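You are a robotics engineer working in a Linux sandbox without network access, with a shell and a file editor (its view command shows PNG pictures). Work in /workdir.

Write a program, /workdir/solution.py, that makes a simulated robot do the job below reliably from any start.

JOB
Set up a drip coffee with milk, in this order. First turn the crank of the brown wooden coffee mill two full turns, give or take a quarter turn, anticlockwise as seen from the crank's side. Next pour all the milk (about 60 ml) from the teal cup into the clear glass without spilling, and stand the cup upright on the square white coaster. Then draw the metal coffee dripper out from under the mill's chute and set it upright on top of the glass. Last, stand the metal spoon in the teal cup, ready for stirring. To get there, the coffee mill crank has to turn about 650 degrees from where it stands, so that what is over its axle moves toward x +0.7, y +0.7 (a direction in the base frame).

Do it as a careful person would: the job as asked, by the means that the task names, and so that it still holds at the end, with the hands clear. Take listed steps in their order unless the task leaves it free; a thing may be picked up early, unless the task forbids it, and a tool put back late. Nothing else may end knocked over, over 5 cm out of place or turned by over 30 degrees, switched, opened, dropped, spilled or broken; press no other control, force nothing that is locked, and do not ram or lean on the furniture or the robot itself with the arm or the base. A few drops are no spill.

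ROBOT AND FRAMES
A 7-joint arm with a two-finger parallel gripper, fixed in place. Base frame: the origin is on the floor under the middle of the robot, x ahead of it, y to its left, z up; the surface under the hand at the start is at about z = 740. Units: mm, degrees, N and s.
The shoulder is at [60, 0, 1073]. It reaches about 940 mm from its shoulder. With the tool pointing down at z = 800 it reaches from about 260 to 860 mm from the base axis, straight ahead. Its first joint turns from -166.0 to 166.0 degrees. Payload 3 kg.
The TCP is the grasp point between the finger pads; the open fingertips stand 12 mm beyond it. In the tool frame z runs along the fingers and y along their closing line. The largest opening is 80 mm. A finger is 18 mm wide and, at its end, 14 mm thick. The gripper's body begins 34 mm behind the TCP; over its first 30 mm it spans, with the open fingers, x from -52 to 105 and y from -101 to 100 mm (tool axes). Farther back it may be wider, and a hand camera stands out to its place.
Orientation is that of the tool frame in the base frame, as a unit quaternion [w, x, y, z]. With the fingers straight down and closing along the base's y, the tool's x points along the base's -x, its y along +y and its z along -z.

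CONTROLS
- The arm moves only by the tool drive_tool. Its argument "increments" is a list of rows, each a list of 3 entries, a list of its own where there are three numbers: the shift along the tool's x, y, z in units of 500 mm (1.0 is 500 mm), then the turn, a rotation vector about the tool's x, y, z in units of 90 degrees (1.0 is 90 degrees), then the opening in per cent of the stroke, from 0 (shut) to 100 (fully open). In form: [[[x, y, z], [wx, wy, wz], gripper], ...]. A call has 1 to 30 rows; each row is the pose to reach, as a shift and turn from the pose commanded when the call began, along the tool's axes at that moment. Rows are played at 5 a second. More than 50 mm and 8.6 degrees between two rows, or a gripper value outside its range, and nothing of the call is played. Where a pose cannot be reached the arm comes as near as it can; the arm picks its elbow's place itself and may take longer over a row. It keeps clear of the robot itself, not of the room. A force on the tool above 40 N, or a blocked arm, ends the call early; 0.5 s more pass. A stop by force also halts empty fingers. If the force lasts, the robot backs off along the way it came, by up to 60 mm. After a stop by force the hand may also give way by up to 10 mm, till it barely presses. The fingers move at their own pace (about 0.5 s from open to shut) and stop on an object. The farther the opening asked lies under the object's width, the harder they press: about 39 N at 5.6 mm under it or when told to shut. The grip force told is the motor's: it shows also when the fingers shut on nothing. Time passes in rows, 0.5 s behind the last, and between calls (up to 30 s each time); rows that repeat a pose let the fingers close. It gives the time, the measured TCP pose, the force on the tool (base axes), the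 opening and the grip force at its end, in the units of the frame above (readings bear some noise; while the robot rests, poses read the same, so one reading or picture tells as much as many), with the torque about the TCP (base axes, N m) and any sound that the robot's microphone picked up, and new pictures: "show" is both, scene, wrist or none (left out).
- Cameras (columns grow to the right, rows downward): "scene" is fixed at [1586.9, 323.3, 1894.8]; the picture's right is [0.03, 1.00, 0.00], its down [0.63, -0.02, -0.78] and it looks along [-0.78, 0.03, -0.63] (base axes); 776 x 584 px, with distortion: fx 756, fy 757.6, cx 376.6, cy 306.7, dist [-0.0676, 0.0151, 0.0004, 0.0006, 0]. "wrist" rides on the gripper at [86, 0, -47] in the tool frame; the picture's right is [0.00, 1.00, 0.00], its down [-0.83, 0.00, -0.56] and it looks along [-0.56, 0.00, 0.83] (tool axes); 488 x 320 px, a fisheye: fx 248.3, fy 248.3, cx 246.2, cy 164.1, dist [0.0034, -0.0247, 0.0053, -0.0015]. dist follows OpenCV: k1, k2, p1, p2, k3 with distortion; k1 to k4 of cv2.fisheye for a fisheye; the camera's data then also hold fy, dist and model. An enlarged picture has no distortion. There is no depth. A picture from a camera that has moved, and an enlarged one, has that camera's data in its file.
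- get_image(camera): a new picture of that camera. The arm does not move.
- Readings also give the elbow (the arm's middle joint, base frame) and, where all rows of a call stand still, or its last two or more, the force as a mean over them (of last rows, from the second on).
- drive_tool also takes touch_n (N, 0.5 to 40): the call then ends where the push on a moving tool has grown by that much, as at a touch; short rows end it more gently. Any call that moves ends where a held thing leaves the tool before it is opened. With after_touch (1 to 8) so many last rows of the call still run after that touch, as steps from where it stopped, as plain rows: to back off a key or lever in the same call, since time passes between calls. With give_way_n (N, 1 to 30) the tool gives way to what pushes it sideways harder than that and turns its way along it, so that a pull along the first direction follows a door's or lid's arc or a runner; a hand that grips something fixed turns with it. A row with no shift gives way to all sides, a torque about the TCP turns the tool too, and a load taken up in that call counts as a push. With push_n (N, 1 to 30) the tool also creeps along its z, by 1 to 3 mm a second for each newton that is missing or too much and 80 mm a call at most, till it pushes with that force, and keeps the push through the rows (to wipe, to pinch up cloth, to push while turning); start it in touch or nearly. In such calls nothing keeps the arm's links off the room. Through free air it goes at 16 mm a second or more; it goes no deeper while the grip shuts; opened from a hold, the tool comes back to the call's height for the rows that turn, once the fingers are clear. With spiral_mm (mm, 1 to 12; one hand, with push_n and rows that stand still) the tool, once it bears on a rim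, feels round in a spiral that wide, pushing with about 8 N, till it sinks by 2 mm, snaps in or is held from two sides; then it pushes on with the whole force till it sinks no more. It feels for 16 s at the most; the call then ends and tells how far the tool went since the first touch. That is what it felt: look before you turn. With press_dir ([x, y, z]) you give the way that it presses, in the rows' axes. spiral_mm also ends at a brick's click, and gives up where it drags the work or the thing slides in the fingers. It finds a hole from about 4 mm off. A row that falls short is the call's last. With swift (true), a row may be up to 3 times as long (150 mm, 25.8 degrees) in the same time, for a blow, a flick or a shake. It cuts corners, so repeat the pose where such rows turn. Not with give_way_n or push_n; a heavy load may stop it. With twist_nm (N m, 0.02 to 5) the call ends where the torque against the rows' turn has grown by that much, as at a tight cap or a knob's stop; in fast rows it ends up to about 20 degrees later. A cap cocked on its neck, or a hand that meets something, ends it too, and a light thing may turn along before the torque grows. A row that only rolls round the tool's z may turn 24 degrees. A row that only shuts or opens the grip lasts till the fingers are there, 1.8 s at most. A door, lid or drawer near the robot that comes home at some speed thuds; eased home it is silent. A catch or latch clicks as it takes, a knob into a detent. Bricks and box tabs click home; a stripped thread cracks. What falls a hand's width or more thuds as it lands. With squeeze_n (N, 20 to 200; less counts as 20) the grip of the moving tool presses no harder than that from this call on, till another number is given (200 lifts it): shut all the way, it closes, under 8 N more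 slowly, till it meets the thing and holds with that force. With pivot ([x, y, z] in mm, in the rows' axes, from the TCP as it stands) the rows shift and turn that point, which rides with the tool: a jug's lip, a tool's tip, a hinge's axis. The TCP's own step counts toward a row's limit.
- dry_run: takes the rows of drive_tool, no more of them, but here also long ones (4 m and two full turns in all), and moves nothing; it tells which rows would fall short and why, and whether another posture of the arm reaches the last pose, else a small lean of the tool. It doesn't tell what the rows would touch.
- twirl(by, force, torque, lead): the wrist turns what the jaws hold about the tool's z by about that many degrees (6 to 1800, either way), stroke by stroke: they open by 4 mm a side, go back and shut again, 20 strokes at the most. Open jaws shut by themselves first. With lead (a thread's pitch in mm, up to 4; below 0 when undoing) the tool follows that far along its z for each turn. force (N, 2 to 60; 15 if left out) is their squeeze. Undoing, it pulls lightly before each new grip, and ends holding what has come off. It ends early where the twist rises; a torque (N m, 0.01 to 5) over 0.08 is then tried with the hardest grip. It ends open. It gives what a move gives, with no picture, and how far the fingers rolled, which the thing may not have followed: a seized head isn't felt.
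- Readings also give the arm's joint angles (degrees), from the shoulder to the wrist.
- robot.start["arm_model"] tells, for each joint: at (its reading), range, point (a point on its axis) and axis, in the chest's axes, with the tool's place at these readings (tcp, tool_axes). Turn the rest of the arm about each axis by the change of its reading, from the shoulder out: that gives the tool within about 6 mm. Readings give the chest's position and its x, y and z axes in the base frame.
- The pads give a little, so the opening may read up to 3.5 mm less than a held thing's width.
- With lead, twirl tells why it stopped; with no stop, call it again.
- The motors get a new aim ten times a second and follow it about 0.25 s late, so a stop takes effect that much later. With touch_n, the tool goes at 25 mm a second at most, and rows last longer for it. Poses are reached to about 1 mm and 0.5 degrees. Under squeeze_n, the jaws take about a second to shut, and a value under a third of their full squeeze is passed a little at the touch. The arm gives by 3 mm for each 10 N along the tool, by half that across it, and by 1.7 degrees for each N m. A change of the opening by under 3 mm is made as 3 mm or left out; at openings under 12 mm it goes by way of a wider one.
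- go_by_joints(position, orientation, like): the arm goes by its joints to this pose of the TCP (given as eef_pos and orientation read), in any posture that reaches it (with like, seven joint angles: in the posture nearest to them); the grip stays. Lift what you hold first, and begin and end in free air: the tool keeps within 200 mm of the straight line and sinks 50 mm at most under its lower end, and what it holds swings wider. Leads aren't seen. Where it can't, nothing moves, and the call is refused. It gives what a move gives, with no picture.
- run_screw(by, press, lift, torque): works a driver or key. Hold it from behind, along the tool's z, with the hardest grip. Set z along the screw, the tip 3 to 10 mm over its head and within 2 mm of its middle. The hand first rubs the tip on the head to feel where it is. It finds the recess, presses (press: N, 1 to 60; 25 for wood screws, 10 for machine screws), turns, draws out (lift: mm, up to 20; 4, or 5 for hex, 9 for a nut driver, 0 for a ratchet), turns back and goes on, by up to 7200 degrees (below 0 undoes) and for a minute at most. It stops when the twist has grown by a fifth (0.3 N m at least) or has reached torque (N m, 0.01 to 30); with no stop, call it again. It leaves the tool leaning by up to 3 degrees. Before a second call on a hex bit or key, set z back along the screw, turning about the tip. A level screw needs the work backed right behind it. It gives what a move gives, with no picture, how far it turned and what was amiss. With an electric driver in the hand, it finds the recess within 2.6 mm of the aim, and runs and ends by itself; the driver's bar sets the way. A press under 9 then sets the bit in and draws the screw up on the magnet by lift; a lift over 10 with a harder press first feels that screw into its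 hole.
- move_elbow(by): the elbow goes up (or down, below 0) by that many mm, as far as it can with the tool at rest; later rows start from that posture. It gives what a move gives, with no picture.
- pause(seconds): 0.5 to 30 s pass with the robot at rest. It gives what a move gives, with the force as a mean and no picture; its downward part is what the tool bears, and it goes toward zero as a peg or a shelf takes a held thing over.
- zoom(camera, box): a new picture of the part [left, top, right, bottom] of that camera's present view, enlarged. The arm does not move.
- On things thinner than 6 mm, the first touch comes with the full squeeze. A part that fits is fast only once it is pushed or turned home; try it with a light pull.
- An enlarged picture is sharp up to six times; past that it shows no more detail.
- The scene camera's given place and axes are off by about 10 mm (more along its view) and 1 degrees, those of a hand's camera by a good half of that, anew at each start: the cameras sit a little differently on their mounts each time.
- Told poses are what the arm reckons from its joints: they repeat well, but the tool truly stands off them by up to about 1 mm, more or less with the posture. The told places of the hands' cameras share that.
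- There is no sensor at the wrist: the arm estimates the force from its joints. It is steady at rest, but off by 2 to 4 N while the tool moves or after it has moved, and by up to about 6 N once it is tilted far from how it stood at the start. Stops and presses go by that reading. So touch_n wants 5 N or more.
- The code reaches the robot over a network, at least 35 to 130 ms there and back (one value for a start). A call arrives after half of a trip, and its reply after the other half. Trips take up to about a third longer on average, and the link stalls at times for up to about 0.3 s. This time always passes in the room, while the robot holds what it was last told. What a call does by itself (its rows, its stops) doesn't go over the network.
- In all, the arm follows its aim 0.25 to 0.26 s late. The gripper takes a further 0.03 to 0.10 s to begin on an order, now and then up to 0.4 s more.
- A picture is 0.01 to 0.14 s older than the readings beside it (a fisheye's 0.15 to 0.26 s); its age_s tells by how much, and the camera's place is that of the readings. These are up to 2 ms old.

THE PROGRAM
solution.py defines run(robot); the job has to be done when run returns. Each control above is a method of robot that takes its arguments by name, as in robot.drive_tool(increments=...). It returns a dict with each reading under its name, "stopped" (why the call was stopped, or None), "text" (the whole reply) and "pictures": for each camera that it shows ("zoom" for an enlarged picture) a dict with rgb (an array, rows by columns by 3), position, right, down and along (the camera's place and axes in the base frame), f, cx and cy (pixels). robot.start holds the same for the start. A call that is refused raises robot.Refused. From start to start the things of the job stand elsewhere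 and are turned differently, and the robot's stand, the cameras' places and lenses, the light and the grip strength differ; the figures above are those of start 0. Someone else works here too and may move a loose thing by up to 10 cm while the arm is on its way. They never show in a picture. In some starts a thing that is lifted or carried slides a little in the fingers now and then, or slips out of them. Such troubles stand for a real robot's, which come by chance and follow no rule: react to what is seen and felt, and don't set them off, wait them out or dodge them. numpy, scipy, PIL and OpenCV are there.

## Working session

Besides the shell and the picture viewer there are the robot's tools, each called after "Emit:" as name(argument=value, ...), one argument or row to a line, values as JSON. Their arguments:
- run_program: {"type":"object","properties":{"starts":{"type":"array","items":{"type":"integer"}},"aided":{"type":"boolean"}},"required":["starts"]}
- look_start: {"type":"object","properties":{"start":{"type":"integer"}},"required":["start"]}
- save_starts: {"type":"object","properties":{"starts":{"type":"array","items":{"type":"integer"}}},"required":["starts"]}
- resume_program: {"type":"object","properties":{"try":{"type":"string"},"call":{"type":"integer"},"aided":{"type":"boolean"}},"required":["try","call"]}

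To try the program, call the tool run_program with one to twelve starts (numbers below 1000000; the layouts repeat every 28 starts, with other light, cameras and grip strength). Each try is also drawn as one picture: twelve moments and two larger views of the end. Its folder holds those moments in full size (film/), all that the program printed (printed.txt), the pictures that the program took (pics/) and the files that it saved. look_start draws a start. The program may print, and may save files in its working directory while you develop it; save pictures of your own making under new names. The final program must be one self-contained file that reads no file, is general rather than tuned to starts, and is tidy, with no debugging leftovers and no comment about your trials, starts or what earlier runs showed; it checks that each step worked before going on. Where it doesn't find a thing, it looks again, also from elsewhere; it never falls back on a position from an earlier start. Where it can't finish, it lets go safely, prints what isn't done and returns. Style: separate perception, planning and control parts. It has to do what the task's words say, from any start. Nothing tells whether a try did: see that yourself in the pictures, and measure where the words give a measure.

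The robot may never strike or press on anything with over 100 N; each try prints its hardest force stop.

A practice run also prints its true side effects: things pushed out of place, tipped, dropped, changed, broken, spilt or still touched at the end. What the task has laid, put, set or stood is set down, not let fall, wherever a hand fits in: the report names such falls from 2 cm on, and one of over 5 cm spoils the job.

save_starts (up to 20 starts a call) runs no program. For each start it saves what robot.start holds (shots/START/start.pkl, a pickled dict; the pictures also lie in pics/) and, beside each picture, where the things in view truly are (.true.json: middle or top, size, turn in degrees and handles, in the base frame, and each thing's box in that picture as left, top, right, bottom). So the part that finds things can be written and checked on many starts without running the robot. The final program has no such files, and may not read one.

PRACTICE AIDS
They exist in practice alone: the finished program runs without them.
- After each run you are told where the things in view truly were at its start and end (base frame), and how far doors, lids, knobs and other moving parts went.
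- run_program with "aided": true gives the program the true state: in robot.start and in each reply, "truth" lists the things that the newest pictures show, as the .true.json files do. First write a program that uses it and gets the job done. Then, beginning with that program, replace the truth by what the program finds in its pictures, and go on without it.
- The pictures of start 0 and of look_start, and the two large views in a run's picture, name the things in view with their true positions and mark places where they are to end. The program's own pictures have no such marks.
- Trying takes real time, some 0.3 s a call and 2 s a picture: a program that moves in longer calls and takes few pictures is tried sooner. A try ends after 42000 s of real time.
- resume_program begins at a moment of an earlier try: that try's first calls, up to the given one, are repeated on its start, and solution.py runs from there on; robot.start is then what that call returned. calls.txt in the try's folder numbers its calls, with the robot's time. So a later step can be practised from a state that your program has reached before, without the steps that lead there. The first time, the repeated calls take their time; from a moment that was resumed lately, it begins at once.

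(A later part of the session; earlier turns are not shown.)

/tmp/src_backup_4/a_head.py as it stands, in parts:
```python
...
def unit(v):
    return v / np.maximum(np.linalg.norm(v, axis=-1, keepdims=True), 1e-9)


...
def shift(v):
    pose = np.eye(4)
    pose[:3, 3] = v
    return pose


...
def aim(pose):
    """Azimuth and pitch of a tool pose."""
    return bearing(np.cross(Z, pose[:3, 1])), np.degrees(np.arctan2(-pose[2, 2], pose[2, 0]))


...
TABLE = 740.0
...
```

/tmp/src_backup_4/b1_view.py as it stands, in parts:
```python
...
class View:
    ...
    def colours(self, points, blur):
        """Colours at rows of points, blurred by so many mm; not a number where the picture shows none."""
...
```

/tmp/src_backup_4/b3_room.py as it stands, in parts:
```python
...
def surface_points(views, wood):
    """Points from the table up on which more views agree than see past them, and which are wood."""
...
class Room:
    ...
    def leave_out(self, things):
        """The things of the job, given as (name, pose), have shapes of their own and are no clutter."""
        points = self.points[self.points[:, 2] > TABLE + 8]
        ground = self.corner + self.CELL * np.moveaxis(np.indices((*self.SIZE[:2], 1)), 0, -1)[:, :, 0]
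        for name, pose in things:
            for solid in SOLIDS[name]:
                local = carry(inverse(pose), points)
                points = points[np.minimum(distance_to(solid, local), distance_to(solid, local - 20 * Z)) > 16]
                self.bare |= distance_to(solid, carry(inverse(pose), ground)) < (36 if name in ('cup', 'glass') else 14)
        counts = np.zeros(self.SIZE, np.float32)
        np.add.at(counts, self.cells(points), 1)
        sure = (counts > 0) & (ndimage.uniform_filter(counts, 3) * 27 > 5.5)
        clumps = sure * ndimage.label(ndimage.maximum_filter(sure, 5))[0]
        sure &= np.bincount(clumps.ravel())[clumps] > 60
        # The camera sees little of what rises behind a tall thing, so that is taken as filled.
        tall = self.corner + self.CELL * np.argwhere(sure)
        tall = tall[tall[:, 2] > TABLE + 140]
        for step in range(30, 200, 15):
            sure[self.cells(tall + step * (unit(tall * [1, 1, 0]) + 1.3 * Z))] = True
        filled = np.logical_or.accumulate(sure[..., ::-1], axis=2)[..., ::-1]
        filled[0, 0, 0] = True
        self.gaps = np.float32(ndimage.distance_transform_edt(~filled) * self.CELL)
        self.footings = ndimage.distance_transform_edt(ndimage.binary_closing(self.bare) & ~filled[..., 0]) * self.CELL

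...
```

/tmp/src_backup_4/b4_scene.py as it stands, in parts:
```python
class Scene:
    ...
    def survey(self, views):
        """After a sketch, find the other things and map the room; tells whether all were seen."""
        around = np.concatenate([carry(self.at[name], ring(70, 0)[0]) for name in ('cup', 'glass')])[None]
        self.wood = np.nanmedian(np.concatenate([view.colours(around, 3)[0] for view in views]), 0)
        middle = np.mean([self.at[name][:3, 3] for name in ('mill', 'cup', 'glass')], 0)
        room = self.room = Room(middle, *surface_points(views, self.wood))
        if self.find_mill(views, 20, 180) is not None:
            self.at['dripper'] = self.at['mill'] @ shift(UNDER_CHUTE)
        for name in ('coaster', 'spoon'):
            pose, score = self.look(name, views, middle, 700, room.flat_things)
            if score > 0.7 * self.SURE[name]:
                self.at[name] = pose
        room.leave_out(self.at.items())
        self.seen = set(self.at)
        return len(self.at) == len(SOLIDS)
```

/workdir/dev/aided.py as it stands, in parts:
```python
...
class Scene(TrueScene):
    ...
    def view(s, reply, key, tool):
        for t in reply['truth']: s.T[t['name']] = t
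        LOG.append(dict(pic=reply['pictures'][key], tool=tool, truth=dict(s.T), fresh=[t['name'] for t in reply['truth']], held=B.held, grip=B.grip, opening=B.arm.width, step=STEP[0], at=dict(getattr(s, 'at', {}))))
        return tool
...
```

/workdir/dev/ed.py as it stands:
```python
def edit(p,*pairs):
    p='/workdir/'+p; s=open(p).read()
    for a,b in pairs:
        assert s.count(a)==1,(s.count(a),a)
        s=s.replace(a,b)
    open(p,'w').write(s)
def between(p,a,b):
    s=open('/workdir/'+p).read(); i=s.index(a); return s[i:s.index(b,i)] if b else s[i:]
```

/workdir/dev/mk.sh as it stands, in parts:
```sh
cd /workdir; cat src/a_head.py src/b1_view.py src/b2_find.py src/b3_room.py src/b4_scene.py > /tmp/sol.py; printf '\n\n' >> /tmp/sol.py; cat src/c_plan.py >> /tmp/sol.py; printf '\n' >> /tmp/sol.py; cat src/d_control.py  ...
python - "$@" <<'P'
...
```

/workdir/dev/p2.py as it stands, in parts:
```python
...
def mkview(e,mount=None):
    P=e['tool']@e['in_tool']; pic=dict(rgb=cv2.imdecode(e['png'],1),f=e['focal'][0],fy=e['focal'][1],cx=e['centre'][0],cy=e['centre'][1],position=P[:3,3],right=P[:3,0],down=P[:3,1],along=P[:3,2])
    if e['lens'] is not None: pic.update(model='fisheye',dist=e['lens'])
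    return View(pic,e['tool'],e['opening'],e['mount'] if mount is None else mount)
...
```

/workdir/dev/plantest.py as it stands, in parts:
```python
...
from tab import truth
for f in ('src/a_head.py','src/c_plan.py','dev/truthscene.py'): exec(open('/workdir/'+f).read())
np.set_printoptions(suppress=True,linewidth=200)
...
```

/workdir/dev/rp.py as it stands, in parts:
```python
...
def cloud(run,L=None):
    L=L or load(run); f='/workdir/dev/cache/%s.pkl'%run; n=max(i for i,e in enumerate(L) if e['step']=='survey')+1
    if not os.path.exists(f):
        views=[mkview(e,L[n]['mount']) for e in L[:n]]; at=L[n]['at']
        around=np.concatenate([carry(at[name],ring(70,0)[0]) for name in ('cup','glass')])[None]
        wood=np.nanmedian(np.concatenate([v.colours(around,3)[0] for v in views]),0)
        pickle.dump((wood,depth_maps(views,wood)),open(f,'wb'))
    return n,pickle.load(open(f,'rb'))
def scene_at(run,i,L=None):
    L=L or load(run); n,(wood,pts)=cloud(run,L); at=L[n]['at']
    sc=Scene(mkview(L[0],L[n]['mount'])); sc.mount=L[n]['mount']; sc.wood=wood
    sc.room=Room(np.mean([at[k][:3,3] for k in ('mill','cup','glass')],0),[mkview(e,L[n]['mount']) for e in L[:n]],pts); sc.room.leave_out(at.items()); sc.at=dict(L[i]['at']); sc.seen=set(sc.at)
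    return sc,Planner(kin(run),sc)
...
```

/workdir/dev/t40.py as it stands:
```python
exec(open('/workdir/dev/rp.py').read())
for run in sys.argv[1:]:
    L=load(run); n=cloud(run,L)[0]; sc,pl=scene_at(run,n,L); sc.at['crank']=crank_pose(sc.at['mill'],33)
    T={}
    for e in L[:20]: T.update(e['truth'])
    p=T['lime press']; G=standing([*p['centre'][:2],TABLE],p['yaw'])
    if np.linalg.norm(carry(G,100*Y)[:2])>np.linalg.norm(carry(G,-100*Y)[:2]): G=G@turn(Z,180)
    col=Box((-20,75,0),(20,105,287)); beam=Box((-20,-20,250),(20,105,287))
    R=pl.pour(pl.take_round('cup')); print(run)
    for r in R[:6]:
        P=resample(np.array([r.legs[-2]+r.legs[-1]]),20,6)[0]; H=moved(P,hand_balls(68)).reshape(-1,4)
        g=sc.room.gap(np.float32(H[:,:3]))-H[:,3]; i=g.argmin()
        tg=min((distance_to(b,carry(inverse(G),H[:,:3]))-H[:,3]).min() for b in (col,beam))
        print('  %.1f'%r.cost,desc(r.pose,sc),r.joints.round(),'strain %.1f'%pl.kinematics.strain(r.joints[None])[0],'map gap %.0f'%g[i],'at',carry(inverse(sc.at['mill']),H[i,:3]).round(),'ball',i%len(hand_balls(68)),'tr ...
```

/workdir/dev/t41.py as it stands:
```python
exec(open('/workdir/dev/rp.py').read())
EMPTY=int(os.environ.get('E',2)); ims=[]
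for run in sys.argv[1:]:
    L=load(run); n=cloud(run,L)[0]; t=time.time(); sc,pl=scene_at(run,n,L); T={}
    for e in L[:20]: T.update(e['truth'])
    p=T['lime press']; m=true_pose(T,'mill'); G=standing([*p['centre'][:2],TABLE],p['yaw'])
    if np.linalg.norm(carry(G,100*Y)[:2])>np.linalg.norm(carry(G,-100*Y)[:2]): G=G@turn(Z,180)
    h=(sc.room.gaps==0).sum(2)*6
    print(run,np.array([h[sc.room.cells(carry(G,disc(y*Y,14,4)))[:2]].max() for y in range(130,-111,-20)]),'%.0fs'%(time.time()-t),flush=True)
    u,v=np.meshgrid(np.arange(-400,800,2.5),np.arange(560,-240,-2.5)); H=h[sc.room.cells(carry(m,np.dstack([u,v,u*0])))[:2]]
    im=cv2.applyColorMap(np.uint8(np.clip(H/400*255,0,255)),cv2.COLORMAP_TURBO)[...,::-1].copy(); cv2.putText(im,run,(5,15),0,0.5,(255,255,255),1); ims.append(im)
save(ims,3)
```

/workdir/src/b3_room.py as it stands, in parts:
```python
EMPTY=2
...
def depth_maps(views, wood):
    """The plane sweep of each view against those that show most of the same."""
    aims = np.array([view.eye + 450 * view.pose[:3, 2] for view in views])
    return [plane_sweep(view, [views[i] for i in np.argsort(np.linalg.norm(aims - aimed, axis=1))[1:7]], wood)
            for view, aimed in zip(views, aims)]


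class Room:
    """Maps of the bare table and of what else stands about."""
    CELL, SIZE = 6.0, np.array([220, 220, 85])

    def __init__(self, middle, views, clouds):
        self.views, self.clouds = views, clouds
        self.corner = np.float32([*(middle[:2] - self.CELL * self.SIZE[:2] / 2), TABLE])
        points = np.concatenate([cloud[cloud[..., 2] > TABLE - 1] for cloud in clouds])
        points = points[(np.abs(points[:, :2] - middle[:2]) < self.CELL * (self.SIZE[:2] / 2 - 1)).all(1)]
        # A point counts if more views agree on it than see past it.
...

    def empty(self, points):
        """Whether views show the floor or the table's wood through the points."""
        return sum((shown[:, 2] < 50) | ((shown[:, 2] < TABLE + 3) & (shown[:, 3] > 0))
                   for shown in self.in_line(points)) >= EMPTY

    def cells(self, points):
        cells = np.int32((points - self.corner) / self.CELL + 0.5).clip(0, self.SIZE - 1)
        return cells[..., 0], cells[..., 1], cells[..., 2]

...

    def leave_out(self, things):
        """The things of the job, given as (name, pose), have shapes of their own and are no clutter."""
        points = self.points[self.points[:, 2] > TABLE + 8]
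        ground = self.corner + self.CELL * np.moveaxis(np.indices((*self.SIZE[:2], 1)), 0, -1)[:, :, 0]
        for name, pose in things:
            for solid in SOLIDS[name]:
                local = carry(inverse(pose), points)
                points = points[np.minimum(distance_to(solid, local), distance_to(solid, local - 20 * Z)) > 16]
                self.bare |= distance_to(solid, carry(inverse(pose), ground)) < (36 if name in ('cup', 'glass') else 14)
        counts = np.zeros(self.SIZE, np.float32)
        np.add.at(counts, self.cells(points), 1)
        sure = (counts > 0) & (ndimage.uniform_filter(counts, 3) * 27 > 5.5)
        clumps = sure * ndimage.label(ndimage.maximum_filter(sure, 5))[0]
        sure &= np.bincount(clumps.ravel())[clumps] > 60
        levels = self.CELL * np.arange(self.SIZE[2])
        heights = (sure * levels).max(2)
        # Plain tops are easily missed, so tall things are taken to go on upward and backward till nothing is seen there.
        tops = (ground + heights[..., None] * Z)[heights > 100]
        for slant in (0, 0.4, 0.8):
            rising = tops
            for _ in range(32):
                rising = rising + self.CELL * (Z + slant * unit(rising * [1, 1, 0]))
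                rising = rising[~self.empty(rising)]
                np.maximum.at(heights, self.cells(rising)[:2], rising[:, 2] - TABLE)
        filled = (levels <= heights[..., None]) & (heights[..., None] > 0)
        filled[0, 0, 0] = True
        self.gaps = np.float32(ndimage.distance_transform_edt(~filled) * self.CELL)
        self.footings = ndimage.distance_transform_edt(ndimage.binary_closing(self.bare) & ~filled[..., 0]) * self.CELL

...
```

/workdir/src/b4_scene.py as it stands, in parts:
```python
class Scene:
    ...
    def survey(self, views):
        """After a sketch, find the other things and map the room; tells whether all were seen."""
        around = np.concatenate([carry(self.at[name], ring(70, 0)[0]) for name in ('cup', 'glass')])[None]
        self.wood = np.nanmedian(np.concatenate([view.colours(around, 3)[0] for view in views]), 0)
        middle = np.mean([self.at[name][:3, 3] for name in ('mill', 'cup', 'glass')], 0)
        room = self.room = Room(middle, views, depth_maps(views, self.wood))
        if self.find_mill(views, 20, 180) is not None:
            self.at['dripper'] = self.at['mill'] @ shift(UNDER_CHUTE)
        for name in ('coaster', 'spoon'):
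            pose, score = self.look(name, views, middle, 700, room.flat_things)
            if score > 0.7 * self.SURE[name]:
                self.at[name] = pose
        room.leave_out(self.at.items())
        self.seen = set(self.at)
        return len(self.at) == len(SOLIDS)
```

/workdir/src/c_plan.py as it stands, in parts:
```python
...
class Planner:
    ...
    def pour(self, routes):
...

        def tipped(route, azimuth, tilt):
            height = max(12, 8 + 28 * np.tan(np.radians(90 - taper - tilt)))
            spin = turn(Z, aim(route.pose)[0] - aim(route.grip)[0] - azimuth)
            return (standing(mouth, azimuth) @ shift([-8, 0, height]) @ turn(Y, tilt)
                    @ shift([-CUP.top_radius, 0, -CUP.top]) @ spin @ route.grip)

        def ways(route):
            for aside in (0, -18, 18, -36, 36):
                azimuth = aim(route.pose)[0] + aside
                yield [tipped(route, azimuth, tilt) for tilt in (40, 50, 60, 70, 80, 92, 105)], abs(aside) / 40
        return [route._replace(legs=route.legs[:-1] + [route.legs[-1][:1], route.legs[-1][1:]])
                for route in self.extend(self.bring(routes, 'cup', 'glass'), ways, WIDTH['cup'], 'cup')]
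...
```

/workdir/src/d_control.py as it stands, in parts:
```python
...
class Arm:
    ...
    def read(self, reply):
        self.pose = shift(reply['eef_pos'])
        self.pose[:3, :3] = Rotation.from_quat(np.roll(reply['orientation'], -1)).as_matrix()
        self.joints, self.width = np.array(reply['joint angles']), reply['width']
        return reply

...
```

View /workdir/pics/a.png

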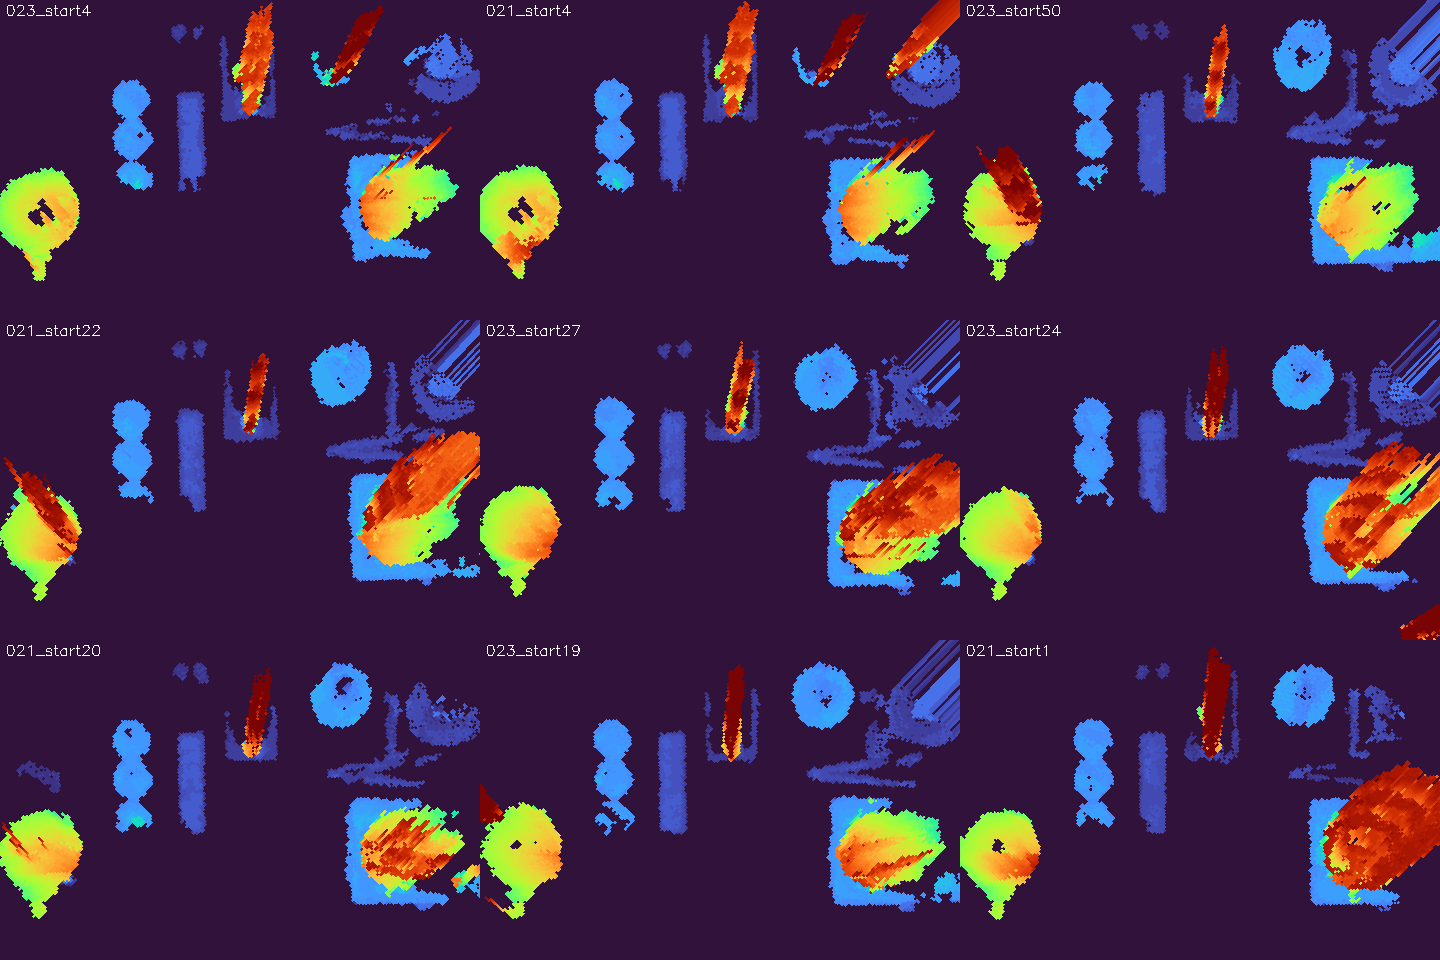

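```bash
cd /workdir && python - <<'E'
exec(open('dev/ed.py').read())
s=open('src/b3_room.py').read()
a=s.index('    def empty(self'); b=s.index('    def cells(self')
s=s[:a]+'''    def hues(self, points):
        return np.diff([view.colours(points[None], 2)[0] for view in self.views], axis=-1)

    def overgrown(self, tops):
        """Plain tops are easily missed, so things are taken to go on up and back as far as their hue may be there."""
        with warnings.catch_warnings():
            warnings.simplefilter('ignore'); own = np.nanmedian(self.hues(tops), 0)
        for slant in (0, 0.4, 0.8):
            points, hue = tops, own
            for _ in range(32):
                points = points + self.CELL * (Z + slant * unit(points * [1, 1, 0]))
                off = np.abs(self.hues(points) - hue).max(-1)
                alike = (off > HUE).sum(0) <= (off <= HUE).sum(0) * EMPTY
                points, hue = points[alike], hue[alike]
                if not len(points):
                    break
                yield points

'''+s[b:]
a=s.index("        # Plain tops"); b=s.index("        filled = (levels")
s=s[:a]+'''        for points in self.overgrown((ground + heights[..., None] * Z)[heights > 100]):
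            np.maximum.at(heights, self.cells(points)[:2], points[:, 2] - TABLE)
'''+s[b:]
open('src/b3_room.py','w').write('import warnings; HUE=0.3\n'+s)
E
sed -i "s/EMPTY=int(os.environ.get('E',2))/EMPTY=float(os.environ.get('E',0.5)); HUE=float(os.environ.get('H',0.3))/" dev/t41.py; OMP_NUM_THREADS=1 python dev/t41.py 023_start4 021_start4 023_start50 021_start22 023_start27 023_start24 021_start20 023_start19 021_start1
```

```text
023_start4 [  0 246 246 234 210 204 204 204 204 198 216 234 258] 2s
021_start4 [  0 246 246 240 234 204 198 204 204 204 228 216 234] 2s
023_start50 [ 30 246 246 234 222 216   0   0   0   0   0   0   0] 2s
021_start22 [ 24 246 252 246 240   0   0   0   0   0   0   0   0] 1s
023_start27 [ 24 246 258 270 282 258 150   0   0   0   0   0   0] 1s
023_start24 [ 30 294 300 300 372 420 450   0   0   0   0   0   0] 2s
021_start20 [ 18 270 270 270 264 282   0   0   0   0   0   0   0] 1s
023_start19 [258 294 294 294 294 282   0   0   0   0   0   0   0] 1s
021_start1 [  0 264 264 270 282 282 258 246 180   0 264   0 324] 2s
```

View /workdir/pics/a.png

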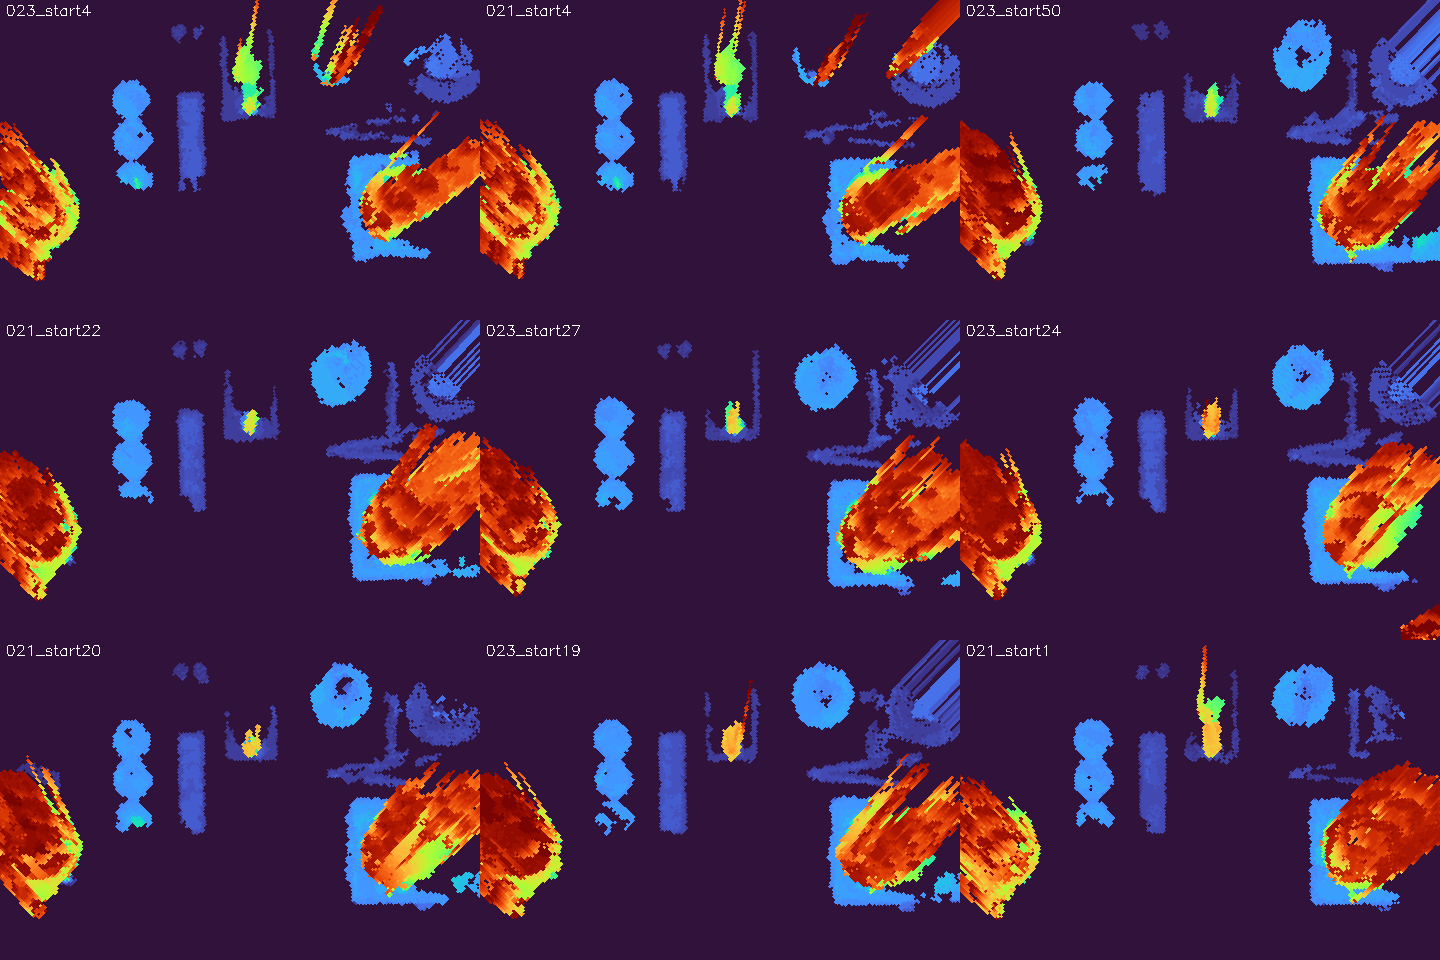

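```bash
cd /workdir && cp /tmp/src_backup_4/b3_room.py src/b3_room.py && python - <<'E'
exec(open('dev/ed.py').read())
edit('src/b3_room.py',
("""class Room:
""","""def true_tops(tops, views):
    \"\"\"A plain, brightly coloured thing gives the sweep little to match: it goes on up as far as its hue does.\"\"\"
    def hues(points):
        return np.ma.masked_invalid(np.diff([view.colours(points[None], 2)[0] for view in views], axis=-1))
    own = np.ma.median(hues(tops), 0).filled(0)
    growing = np.abs(own).max(1) > 0.8
    for _ in range(32):
        unlike = np.abs(hues(tops + 6 * Z) - own).max(-1) > 0.45
        growing &= unlike.mean(0).filled(0) < 0.4
        tops = tops + np.outer(growing, 6 * Z)
    return tops


class Room:
"""),
("def leave_out(self, things):","def leave_out(self, things, views):"),
("""        # The camera sees little of what rises behind a tall thing, so that is taken as filled.
        tall = self.corner + self.CELL * np.argwhere(sure)
        tall = tall[tall[:, 2] > TABLE + 140]
        for step in range(30, 200, 15):
            sure[self.cells(tall + step * (unit(tall * [1, 1, 0]) + 1.3 * Z))] = True
""","""        heights = (sure * self.CELL * np.arange(self.SIZE[2])).max(2)
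        if (heights > 60).any():
            sure[self.cells(true_tops((ground + heights[..., None] * Z)[heights > 60], views))] = True
        # The camera sees little of what rises behind a tall thing, so that is taken as filled.
        tall = self.corner + self.CELL * np.argwhere(sure)
        tall = tall[tall[:, 2] > TABLE + 190]
        for step in range(30, 200, 15):
            sure[self.cells(tall + step * (unit(tall * [1, 1, 0]) + 1.3 * Z))] = True
"""))
edit('src/b4_scene.py',("Room(middle, views, depth_maps(views, self.wood))","Room(middle, *surface_points(views, self.wood))"),("room.leave_out(self.at.items())","room.leave_out(self.at.items(), views)"))
edit('dev/rp.py',("pickle.dump((wood,depth_maps(views,wood)),open(f,'wb'))","pickle.dump((wood,surface_points(views,wood)),open(f,'wb'))"),
("[mkview(e,L[n]['mount']) for e in L[:n]],pts); sc.room.leave_out(at.items())","*pts); sc.room.leave_out(at.items(),[mkview(e,L[n]['mount']) for e in L[:n]])"))
E
pkill -f dev/t41.py; rm -f dev/cache/0*.pkl; (OMP_NUM_THREADS=1 python dev/t41.py 023_start1 023_start26 023_start48 021_start0 021_start10 021_start5 021_start7 >/tmp/c.txt 2>&1 &) ; OMP_NUM_THREADS=1 python dev/t41.py 023_start4 021_start4 023_start50 021_start22 023_start27 023_start24 021_start20 023_start19 021_start1; cat /tmp/c.txt
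```

```text
023_start4 [  0 246 264 306 324 342 366 384 396 408   0   0   0] 1s
021_start4 [  0 246 258 306 324 342 366 372 390 150   0   0   0] 1s
023_start50 [ 30 258 294 318 336 354 396 396 408 426 432   0   0] 1s
021_start22 [ 24 264 294 324 342 360 384 396 414 432   0   0   0] 1s
023_start27 [ 24 258 270 312 348 354 390 408 432 432 474   0   0] 1s
023_start24 [ 30 318 306 360 372 402 426 444 456 498 492 504 510] 1s
021_start20 [ 18 276 294 336 354 396 414 432 450 462 480 480 498] 2s
023_start19 [264 330 330 390 408 426 450 438 468 492 492 510 510] 1s
021_start1 [  0 270 294 318 354 372 396 432 450 468 498 510 510] 1s
023_start1 [  0 270 270 330 348 366 408 426 444 468 504 510 510] 1s
023_start26 [ 24 282 312 336 354 372 414 432 450 480 504 510 510] 1s
023_start48 [ 18 264 294 348 366 390 408 426 444 444 480 474   0] 1s
021_start0 [ 24 288 306 348 366 402 444 462 480 504 510 510 510] 1s
021_start10 [  0 264 276 324 348 372 396 420 438 462 486 504 510] 1s
021_start5 [  0 282 306 342 360 402 420 420 456 456 456 498 510] 1s
021_start7 [ 30 276 318 336 354 396 414 432 474 492 510 510 504] 1s
```

View /workdir/pics/a.png

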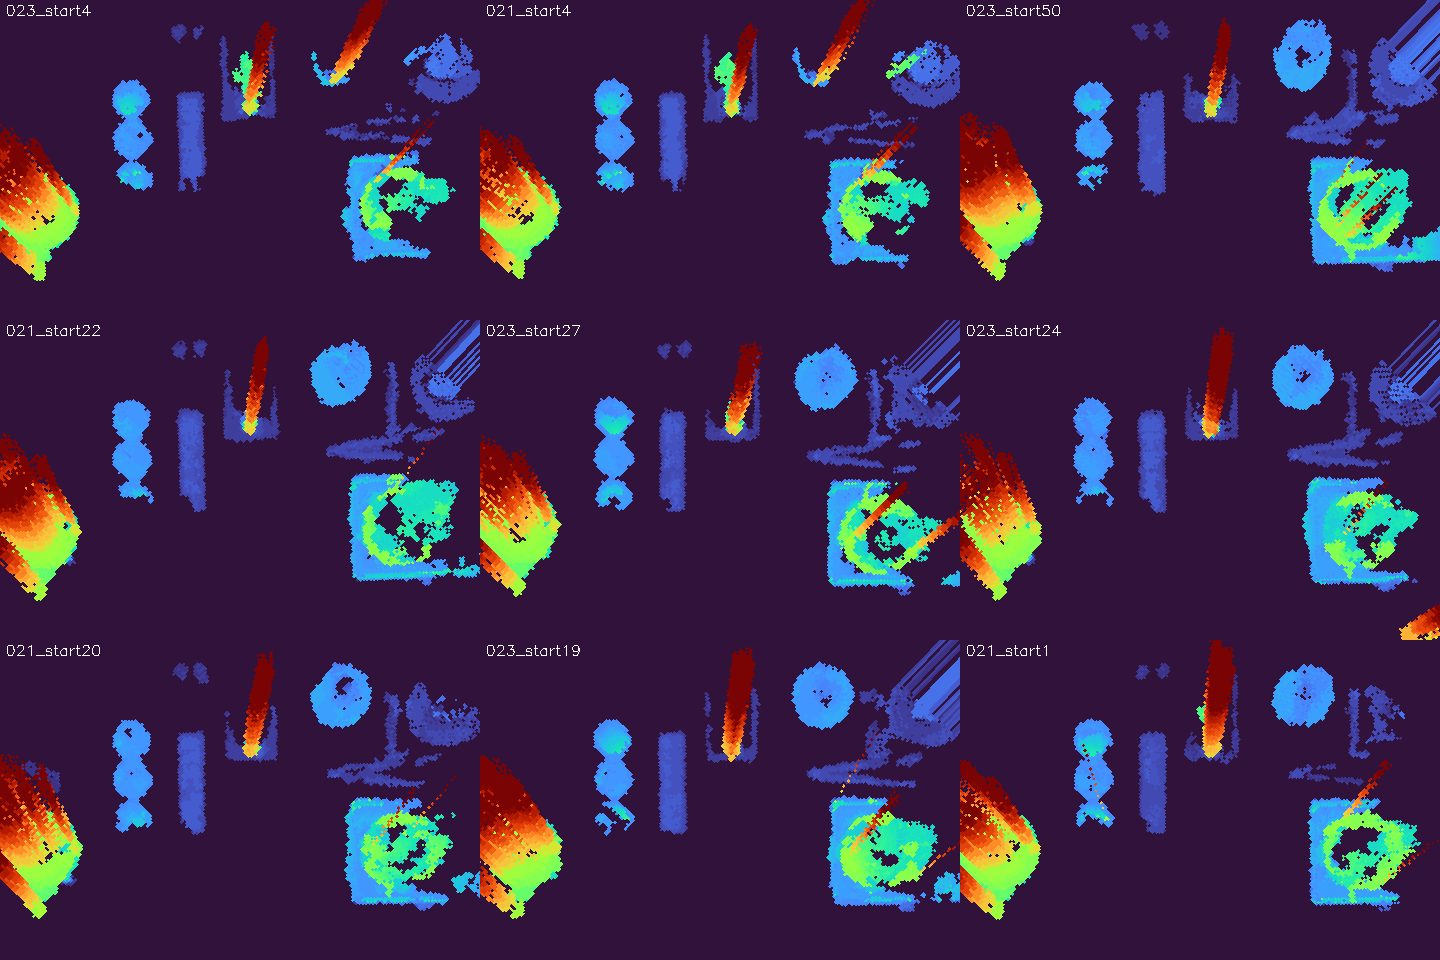

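```bash
cd /workdir && python - <<'E'
exec(open('dev/ed.py').read())
edit('src/b3_room.py',("""        if (heights > 60).any():
            sure[self.cells(true_tops((ground + heights[..., None] * Z)[heights > 60], views))] = True
""","""        if (heights > 110).any():
            sure[self.cells(true_tops((ground + heights[..., None] * Z)[heights > 110], views))] = True
"""),("TABLE + 190]","TABLE + 215]"))
E
sed -i 's/(20,105,287)); beam=Box((-20,-20,250),(20,105,287))/(20,105,255)); beam=Box((-20,-20,230),(20,105,255))/' dev/t40.py
(OMP_NUM_THREADS=1 python dev/t27.py $(ls runs | grep -E "^023") > /tmp/a.txt 2>&1 &); OMP_NUM_THREADS=1 python dev/t41.py 023_start4 021_start4 023_start50 021_start22 023_start27 023_start24 021_start20 023_start19 021_start1; OMP_NUM_THREADS=1 python dev/t40.py 023_start24 021_start20 023_start4 021_start4 023_start19 023_start48 | awk '/^0/{n=0} n++<4'; OMP_NUM_THREADS=1 timeout 400 python dev/t27.py $(ls runs | grep -E "^021") > /tmp/b.txt 2>&1; cat /tmp/a.txt /tmp/b.txt
```

```text
023_start4 [  0 246 264 306 324 342 366 384 396 408   0   0   0] 2s
021_start4 [  0 246 258 306 324 342 366 372 390 150   0   0   0] 2s
023_start50 [ 30 258 294 318 336 354 396 396 408 426   0   0   0] 1s
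021_start22 [ 24 252 294 318 336 354 378 396 414 432   0   0   0] 1s
023_start27 [ 24 264 270 312 348 354 390 408 432 420 474   0   0] 1s
023_start24 [ 30 318 306 360 372 402 426 444 456 498 492 504 510] 1s
021_start20 [ 18 276 294 336 354 396 414 432 450 462 480 480 498] 1s
023_start19 [264 330 330 390 408 426 450 438 468 492 492 510 510] 1s
021_start1 [  0 270 294 330 354 372 402 432 450 468 498 510 510] 1s
023_start24
  31.3 (301,196,147|az-113 p157) [ -14.   78.   59.   68.   14.   55. -122.] strain 0.1 map gap 13 at [495.  85. 234.] ball 66 true gap 12 mill 182
  32.8 (300,196,144|az-111 p174) [ -10.   88.   60.   52.   23.   72. -146.] strain 1.1 map gap -31 at [512.  96. 181.] ball 66 true gap 0 mill 199
  34.1 (302,199,147|az-136 p160) [ -29.   93.   75.   93.  -13.   11. -120.] strain 5.3 map gap 24 at [275. 286. 222.] ball 26 true gap 15 mill 178
021_start20
  17.4 (296,165,147|az-91 p157) [  -6.   72.   40.   55.   21.   91. -118.] strain 0.0 map gap 16 at [260. 259. 189.] ball 26 true gap 11 mill 177
  19.6 (297,168,147|az-114 p157) [ -29.   68.   60.   94.   21.   46. -130.] strain 0.2 map gap -0 at [488.  52. 234.] ball 66 true gap 16 mill 172
  20.2 (319,158,150|az58 p145) [ 65.  66. -44.  65. -11.  82. 115.] strain 3.1 map gap -10 at [260. 260. 223.] ball 64 true gap -15 mill 151
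023_start4
  17.1 (196,200,149|az-115 p148) [-149.   82.   72.  128.  -26.   21. -116.] strain 4.3 map gap 9 at [226. 255. 224.] ball 35 true gap 3 mill 93
  18.2 (196,204,144|az-115 p174) [-136.   69.   62.  111.   32.   54. -162.] strain 1.0 map gap -8 at [224. 270. 209.] ball 35 true gap -11 mill 119
  19.1 (196,202,147|az-115 p160) [-146.   79.   72.  122.    3.   32. -141.] strain 3.7 map gap 0 at [226. 262. 216.] ball 35 true gap -3 mill 105
021_start4
  17.1 (197,200,149|az-115 p148) [-149.   82.   72.  128.  -26.   21. -116.] strain 4.3 map gap 9 at [227. 255. 224.] ball 35 true gap 3 mill 94
  18.3 (197,204,144|az-115 p174) [-136.   69.   62.  111.   32.   54. -162.] strain 1.0 map gap -8 at [225. 271. 209.] ball 35 true gap -11 mill 119
  19.1 (197,202,147|az-115 p160) [-146.   79.   72.  122.    3.   32. -141.] strain 3.7 map gap 0 at [226. 262. 216.] ball 35 true gap -4 mill 106
023_start19
  12.0 (233,161,144|az-82 p171) [   7.   50.   13.   90.   52.   99. -159.] strain 0.0 map gap 0 at [230. 249. 184.] ball 35 true gap 9 mill 136
  13.5 (233,165,144|az-105 p174) [  -6.   43.   25.  110.   68.   78. -181.] strain 0.0 map gap 4 at [454.  88. 181.] ball 66 true gap 23 mill 131
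  15.7 (233,166,147|az-107 p157) [ -38.   58.   64.  121.   29.   39. -140.] strain 0.6 map gap -2 at [224. 253. 204.] ball 35 true gap 8 mill 122
023_start48
  17.8 (297,162,144|az-91 p171) [  -1.   82.   36.   39.   34.  104. -117.] strain 0.9 map gap -7 at [534. 154. 182.] ball 66 true gap 21 mill 191
  19.0 (297,160,144|az-89 p171) [  -3.   82.   38.   41.   33.  104. -135.] strain 0.7 map gap -12 at [535. 152. 178.] ball 66 true gap 23 mill 189
  20.3 (320,155,150|az58 p145) [ 64.  65. -42.  64. -12.  82. 116.] strain 3.4 map gap -10 at [262. 257. 223.] ball 64 true gap -16 mill 152
023_start1  knob 14.5(0s)  pour 8.2(2s)(139,-20,149|az-172 p148)  coast 2.5(0s)  draw 19.4(18s)(-89,-127,0)  spoon 9.9(2s)
023_start19  knob 17.6(0s)  pour 12.0(2s)(233,161,144|az-82 p171)  coast 2.6(0s)  draw 15.2(15s)(149,-100,0)  spoon 11.7(1s)
023_start24  knob 18.9(0s)  pour 31.3(3s)(301,196,147|az-113 p157)  coast 6.2(0s)  draw 13.1(5s)(180,-49,0)  spoon 2.6(2s)
023_start26  knob 16.0(0s)  pour 5.4(3s)(210,-50,147|az-52 p157)  coast 2.5(0s)  draw 13.5(8s)(150,-120,0)  spoon FAIL  park 26.5(10s)(318,-132,0) foot [30. 30. 22.]
023_start27  knob 13.4(0s)  pour 6.0(2s)(204,-26,147|az-93 p157)  coast 2.9(0s)  draw 17.5(9s)(90,-128,0)  spoon FAIL  park 19.0(10s)(334,65,0) foot [57. 72. 87.]
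023_start4  knob 18.0(0s)  pour 17.1(2s)(196,200,149|az-115 p148)  coast 4.6(0s)  draw 33.8(21s)(-90,-127,0)  spoon 9.5(1s)
023_start48  knob 13.9(0s)  pour 17.8(3s)(297,162,144|az-91 p171)  coast 4.6(0s)  draw 14.4(7s)(180,-49,0)  spoon 3.0(1s)
023_start50  knob 17.5(0s)  pour 5.4(4s)(228,-10,147|az-115 p157)  coast 2.7(0s)  draw 13.7(11s)(150,-100,0)  spoon FAIL  park 33.2(4s)(141,-131,0) foot [25. 25. 34.]
021_start0  knob 17.5(0s)  pour 5.7(4s)(255,-21,147|az-58 p157)  coast 4.2(0s)  draw 12.2(13s)(150,-74,0)  spoon 5.7(2s)
021_start1  knob 14.5(0s)  pour 8.2(4s)(139,-20,149|az-172 p148)  coast 2.5(0s)  draw 20.6(22s)(-90,-128,0)  spoon 9.8(2s)
021_start10  knob 13.7(0s)  pour 8.9(2s)(144,15,149|az-161 p148)  coast 2.8(0s)  draw 15.8(11s)(150,-99,0)  spoon 15.4(2s)  park 11.3(12s)(281,-60,0) foot [ 81.  98. 115.]
021_start20  knob 12.1(0s)  pour 17.4(2s)(296,165,147|az-91 p157)  coast 8.9(0s)  draw 14.4(7s)(180,-49,0)  spoon 3.1(1s)
021_start22  knob 14.0(0s)  pour 5.4(2s)(227,-8,147|az-114 p157)  coast 2.7(0s)  draw 13.9(8s)(150,-99,0)  spoon FAIL  park 31.1(4s)(141,-131,0) foot [22. 25. 34.]
021_start4  knob 16.3(0s)  pour 17.1(4s)(197,200,149|az-115 p148)  coast 4.6(0s)  draw 33.8(19s)(-89,-127,0)  spoon 9.4(1s)
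021_start5  knob 16.8(0s)  pour 5.8(2s)(188,-23,147|az-137 p157)  coast 2.7(0s)  draw 15.5(7s)(120,-120,0)  spoon FAIL  park 12.3(4s)(352,-23,0) foot [ 64. 119. 116.]
021_start7  knob 13.7(0s)  pour 11.6(2s)(142,-24,149|az-148 p148)  coast 3.2(0s)  draw 17.0(16s)(-90,-128,0)  spoon 7.2(1s)
```

```bash
cd /workdir && python - <<'E'
exec(open('dev/ed.py').read())
edit('src/c_plan.py',("""        def tipped(route, azimuth, tilt):""","""        def tipped(route, azimuth, off, tilt):"""),
("shift([-8, 0, height])","shift([-8, off, height])"),
("""            for aside in (0, -18, 18, -36, 36):
                azimuth = aim(route.pose)[0] + aside
                yield [tipped(route, azimuth, tilt) for tilt in (40, 50, 60, 70, 80, 92, 105)], abs(aside) / 40
""","""            for aside, off in product((0, -18, 18, -36, 36, -48, 48), (0, -9, 9)):
                way = [tipped(route, aim(route.pose)[0] + aside, off, tilt) for tilt in (40, 50, 60, 70, 80, 92, 105)]
                yield way, (aside / 36) ** 2 + abs(off) / 4
"""))
E
cat >> dev/t40.py <<'E'
E
sed -i "s/'mill %.0f'%pl.gap(H,'mill'))/'glass %.0f'%pl.gap(H,'glass'),'off',(inverse(sc.at['glass'])@r.pose@inverse(r.grip)@shift([0,0,100]))[:2,3].round(),'grip p%.0f'%aim(r.grip)[1])/" dev/t40.py
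OMP_NUM_THREADS=1 python dev/t40.py 023_start24 021_start20 023_start4 023_start19 023_start48 021_start0 023_start1 | awk '/^0/{n=0} n++<4'
```

```text
023_start24
  28.8 (298,188,147|az-113 p157) [ -16.   77.   59.   71.   15.   54. -123.] strain 0.1 map gap 16 at [279. 262. 217.] ball 12 true gap 11 glass 26 off [-8. -5.] grip p52
  31.1 (301,196,147|az-113 p157) [ -14.   78.   59.   68.   14.   55. -122.] strain 0.1 map gap 13 at [495.  85. 234.] ball 66 true gap 12 glass 24 off [ 0. -1.] grip p52
  32.9 (300,196,144|az-111 p174) [ -10.   88.   60.   52.   23.   72. -146.] strain 1.1 map gap -31 at [512.  96. 181.] ball 66 true gap 0 glass 9 off [ 1. -1.] grip p66
021_start20
  17.4 (296,165,147|az-91 p157) [  -6.   72.   40.   55.   21.   91. -118.] strain 0.0 map gap 16 at [260. 259. 189.] ball 26 true gap 11 glass 28 off [ 1. -1.] grip p52
  17.8 (296,156,147|az-91 p157) [  -8.   69.   40.   60.   22.   90. -119.] strain 0.0 map gap 23 at [260. 250. 189.] ball 26 true gap 18 glass 27 off [-6. -7.] grip p52
  19.4 (297,168,147|az-114 p157) [ -29.   68.   60.   94.   21.   46. -130.] strain 0.2 map gap -0 at [488.  52. 234.] ball 66 true gap 16 glass 24 off [ 0. -1.] grip p52
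023_start4
  16.7 (196,202,148|az-132 p151) [-138.   82.   65.  106. -157.  -16.   13.] strain 3.8 map gap 24 at [210. 243. 236.] ball 35 true gap 16 glass 5 off [-1. -0.] grip p40
  17.2 (196,200,149|az-115 p148) [-149.   82.   72.  128.  -26.   21. -116.] strain 4.3 map gap 9 at [226. 255. 224.] ball 35 true gap 3 glass 13 off [-1. -1.] grip p40
  18.0 (194,191,149|az-115 p148) [-150.   82.   72.  129.  -27.   21. -115.] strain 4.5 map gap 17 at [224. 246. 224.] ball 35 true gap 12 glass 17 off [-5.  7.] grip p40
023_start19
  11.8 (233,161,144|az-82 p171) [   7.   50.   13.   90.   52.   99. -159.] strain 0.0 map gap 0 at [230. 249. 184.] ball 35 true gap 9 glass 8 off [ 1. -1.] grip p66
  12.5 (235,152,144|az-82 p171) [   8.   49.   12.   92.   52.   99. -160.] strain 0.0 map gap 5 at [232. 241. 184.] ball 35 true gap 17 glass 7 off [-4. -8.] grip p66
  13.6 (233,165,144|az-105 p174) [  -6.   43.   25.  110.   68.   78. -181.] strain 0.0 map gap 4 at [454.  88. 181.] ball 66 true gap 23 glass 9 off [ 1. -1.] grip p66
023_start48
  17.8 (297,162,144|az-91 p171) [  -1.   82.   36.   39.   34.  104. -117.] strain 0.9 map gap -7 at [534. 154. 182.] ball 66 true gap 21 glass 9 off [ 1. -1.] grip p66
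  18.8 (297,160,144|az-89 p171) [  -3.   82.   38.   41.   33.  104. -135.] strain 0.7 map gap -12 at [535. 152. 178.] ball 66 true gap 23 glass 8 off [ 1. -1.] grip p66
  19.8 (316,148,150|az58 p145) [ 65.  63. -42.  68. -13.  81. 116.] strain 3.8 map gap -4 at [258. 249. 223.] ball 64 true gap -12 glass 37 off [-9. -1.] grip p40
021_start0
  5.5 (255,-21,147|az-58 p157) [  26.   41.   -2.   96.   32.  107. -139.] strain 0.0 map gap 55 at [431. 116. 234.] ball 66 true gap 161 glass 24 off [ 1. -0.] grip p52
  5.6 (258,-26,147|az-33 p157) [  39.   48.  -10.   83.   19.  119. -154.] strain 0.0 map gap 110 at [360. 173. 234.] ball 66 true gap 98 glass 24 off [1. 0.] grip p52
  6.0 (258,-27,144|az-33 p171) [  35.   57.   -9.   73.   25.  132. -150.] strain 0.0 map gap 88 at [383. 176. 178.] ball 66 true gap 114 glass 8 off [1. 0.] grip p66
023_start1
  8.3 (139,-20,149|az-172 p148) [ -80.   -3.   10.  164.  120.   54. -123.] strain 0.2 map gap 130 at [110.  36. 152.] ball 1 true gap 210 glass 13 off [-1.  1.] grip p40
  10.0 (137,-19,147|az-172 p160) [ -75.    1.    4.  167.  132.   66. -135.] strain 1.0 map gap 130 at [109.  36. 152.] ball 1 true gap 221 glass 10 off [-1.  1.] grip p52
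  10.1 (137,-19,148|az-155 p151) [ -89.    6.   10.  157.   95.   68. -113.] strain 0.0 map gap 120 at [157.   5. 111.] ball 0 true gap 207 glass 5 off [-1.  1.] grip p40
```

```bash
cd /workdir && python - <<'E'
exec(open('dev/ed.py').read())
edit('src/c_plan.py',("(0, -18, 18, -36, 36, -48, 48), (0, -9, 9)","(0, -18, 18, -36, 36), (0, -9, 9)"),
("(aside / 36) ** 2 + abs(off) / 4","abs(aside) / 40 + abs(off) / 8"))
E
OMP_NUM_THREADS=1 python dev/t40.py 023_start24 021_start20 023_start4 023_start19 023_start48 021_start0 023_start1 | awk '/^0/{n=0} n++<2' ; grep -E "crank|refused|PRINT" runs/023_start27/dev.txt | cut -c1-220; cat dev/t30.py | head -20
```

```text
023_start24
  27.9 (298,188,147|az-113 p157) [ -16.   77.   59.   71.   15.   54. -123.] strain 0.1 map gap 16 at [279. 262. 217.] ball 12 true gap 11 glass 26 off [-8. -5.] grip p52
021_start20
  16.7 (296,156,147|az-91 p157) [  -8.   69.   40.   60.   22.   90. -119.] strain 0.0 map gap 23 at [260. 250. 189.] ball 26 true gap 18 glass 27 off [-6. -7.] grip p52
023_start4
  16.8 (194,191,149|az-115 p148) [-150.   82.   72.  129.  -27.   21. -115.] strain 4.5 map gap 17 at [224. 246. 224.] ball 35 true gap 12 glass 17 off [-5.  7.] grip p40
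023_start19
  11.6 (235,152,144|az-82 p171) [   8.   49.   12.   92.   52.   99. -160.] strain 0.0 map gap 5 at [232. 241. 184.] ball 35 true gap 17 glass 7 off [-4. -8.] grip p66
023_start48
  17.8 (297,162,144|az-91 p171) [  -1.   82.   36.   39.   34.  104. -117.] strain 0.9 map gap -7 at [534. 154. 182.] ball 66 true gap 21 glass 9 off [ 1. -1.] grip p66
021_start0
  5.7 (255,-21,147|az-58 p157) [  26.   41.   -2.   96.   32.  107. -139.] strain 0.0 map gap 55 at [431. 116. 234.] ball 66 true gap 161 glass 24 off [ 1. -0.] grip p52
023_start1
  8.2 (139,-20,149|az-172 p148) [ -80.   -3.   10.  164.  120.   54. -123.] strain 0.2 map gap 130 at [110.  36. 152.] ball 1 true gap 210 glass 13 off [-1.  1.] grip p40
   crank 11 70 true 70.0 score 0.56 mill 0.44 [1.3 0.6 0. ] -0.5 pic 10
NOTE crank 4 None true 70.0 score 0.00 mill 0.38 [1.2 1.4 0. ] -0.3 pic 14
   crank 4 65 true 70.0 score 0.44 mill 0.42 [ 2.8 -0.1  0. ] -0.5 pic 18
   crank 1 70 true 70.0 score 0.39 mill 0.20 [ 2.8 -0.1  0. ] -0.5 pic 19
   crank 7 70 true 70.0 score 0.40 mill 0.34 [ 2.8 -0.1  0. ] -0.5 pic 19
   crank 4 30 true 749.6 score 0.36 mill 0.41 [2.4 0.1 0. ] 0.2 pic 27
NOTE refused go_by_joints it found no way there; nothing moved [121. -18.  23. 152. -49. 102. -38.] from [ 41.  24.  -1.  71. -10. 113. -22.]
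NOTE refused go_by_joints it found no way there; nothing moved [121. -18.  23. 152. -49. 102. -38.] from [108. -15.  -0. 120.  -0.  70. -38.]
NOTE refused go_by_joints it found no way there; nothing moved [121.  -6.  31. 142. -46. 113. -31.] from [108. -15.  -0. 120.  -0.  70. -38.]
NOTE refused go_by_joints it found no way there; nothing moved [120. -15.   0. 120.   0.  70. -31.] from [108. -15.  -0. 120.   0.  70. -38.]
PRINT The drip coffee is set up
exec(open('/workdir/dev/rp.py').read())
np.set_printoptions(suppress=True, linewidth=220, legacy='1.25')
runs=[os.path.basename(r) for r in sorted(glob.glob('/workdir/runs/0*')) if os.path.exists(r+'/log2.pkl') and not r.split('/')[-1].startswith(('017','018','019','020'))]
for run in runs:
    L=load(run); idx=[i for i,e in enumerate(L) if e['step']=='grind']
    groups=[];cur=[]
    for i in idx:
        if L[i]['lens'] is None:
            cur.append(i)
            if len(cur)==3: groups.append(cur);cur=[]
        else: groups.append([i]);cur=[]
    out=[]
    for g in groups:
        j=g[-1]+1 if len(g)==3 else g[0]
        if j>=len(L): continue
        sc=Scene(None); sc.at=dict(L[j]['at']); mill=sc.at['mill']; t=L[g[-1]]['truth']['coffee mill crank']['now']
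        views=[mkview(L[i],L[j]['mount']) for i in g]; res=[]
        for gap in (1.5,2.5):
            A=np.arange(-180,180,2.) if len(g)==3 else np.arange(-30,30,2.); A=A[(abs(A)<40)|(A%6==0)]
            S=np.array([sc.rate('knob',views,crank_pose(mill,t+a),gap,mill) for a in A]); k=S.argmax()
```

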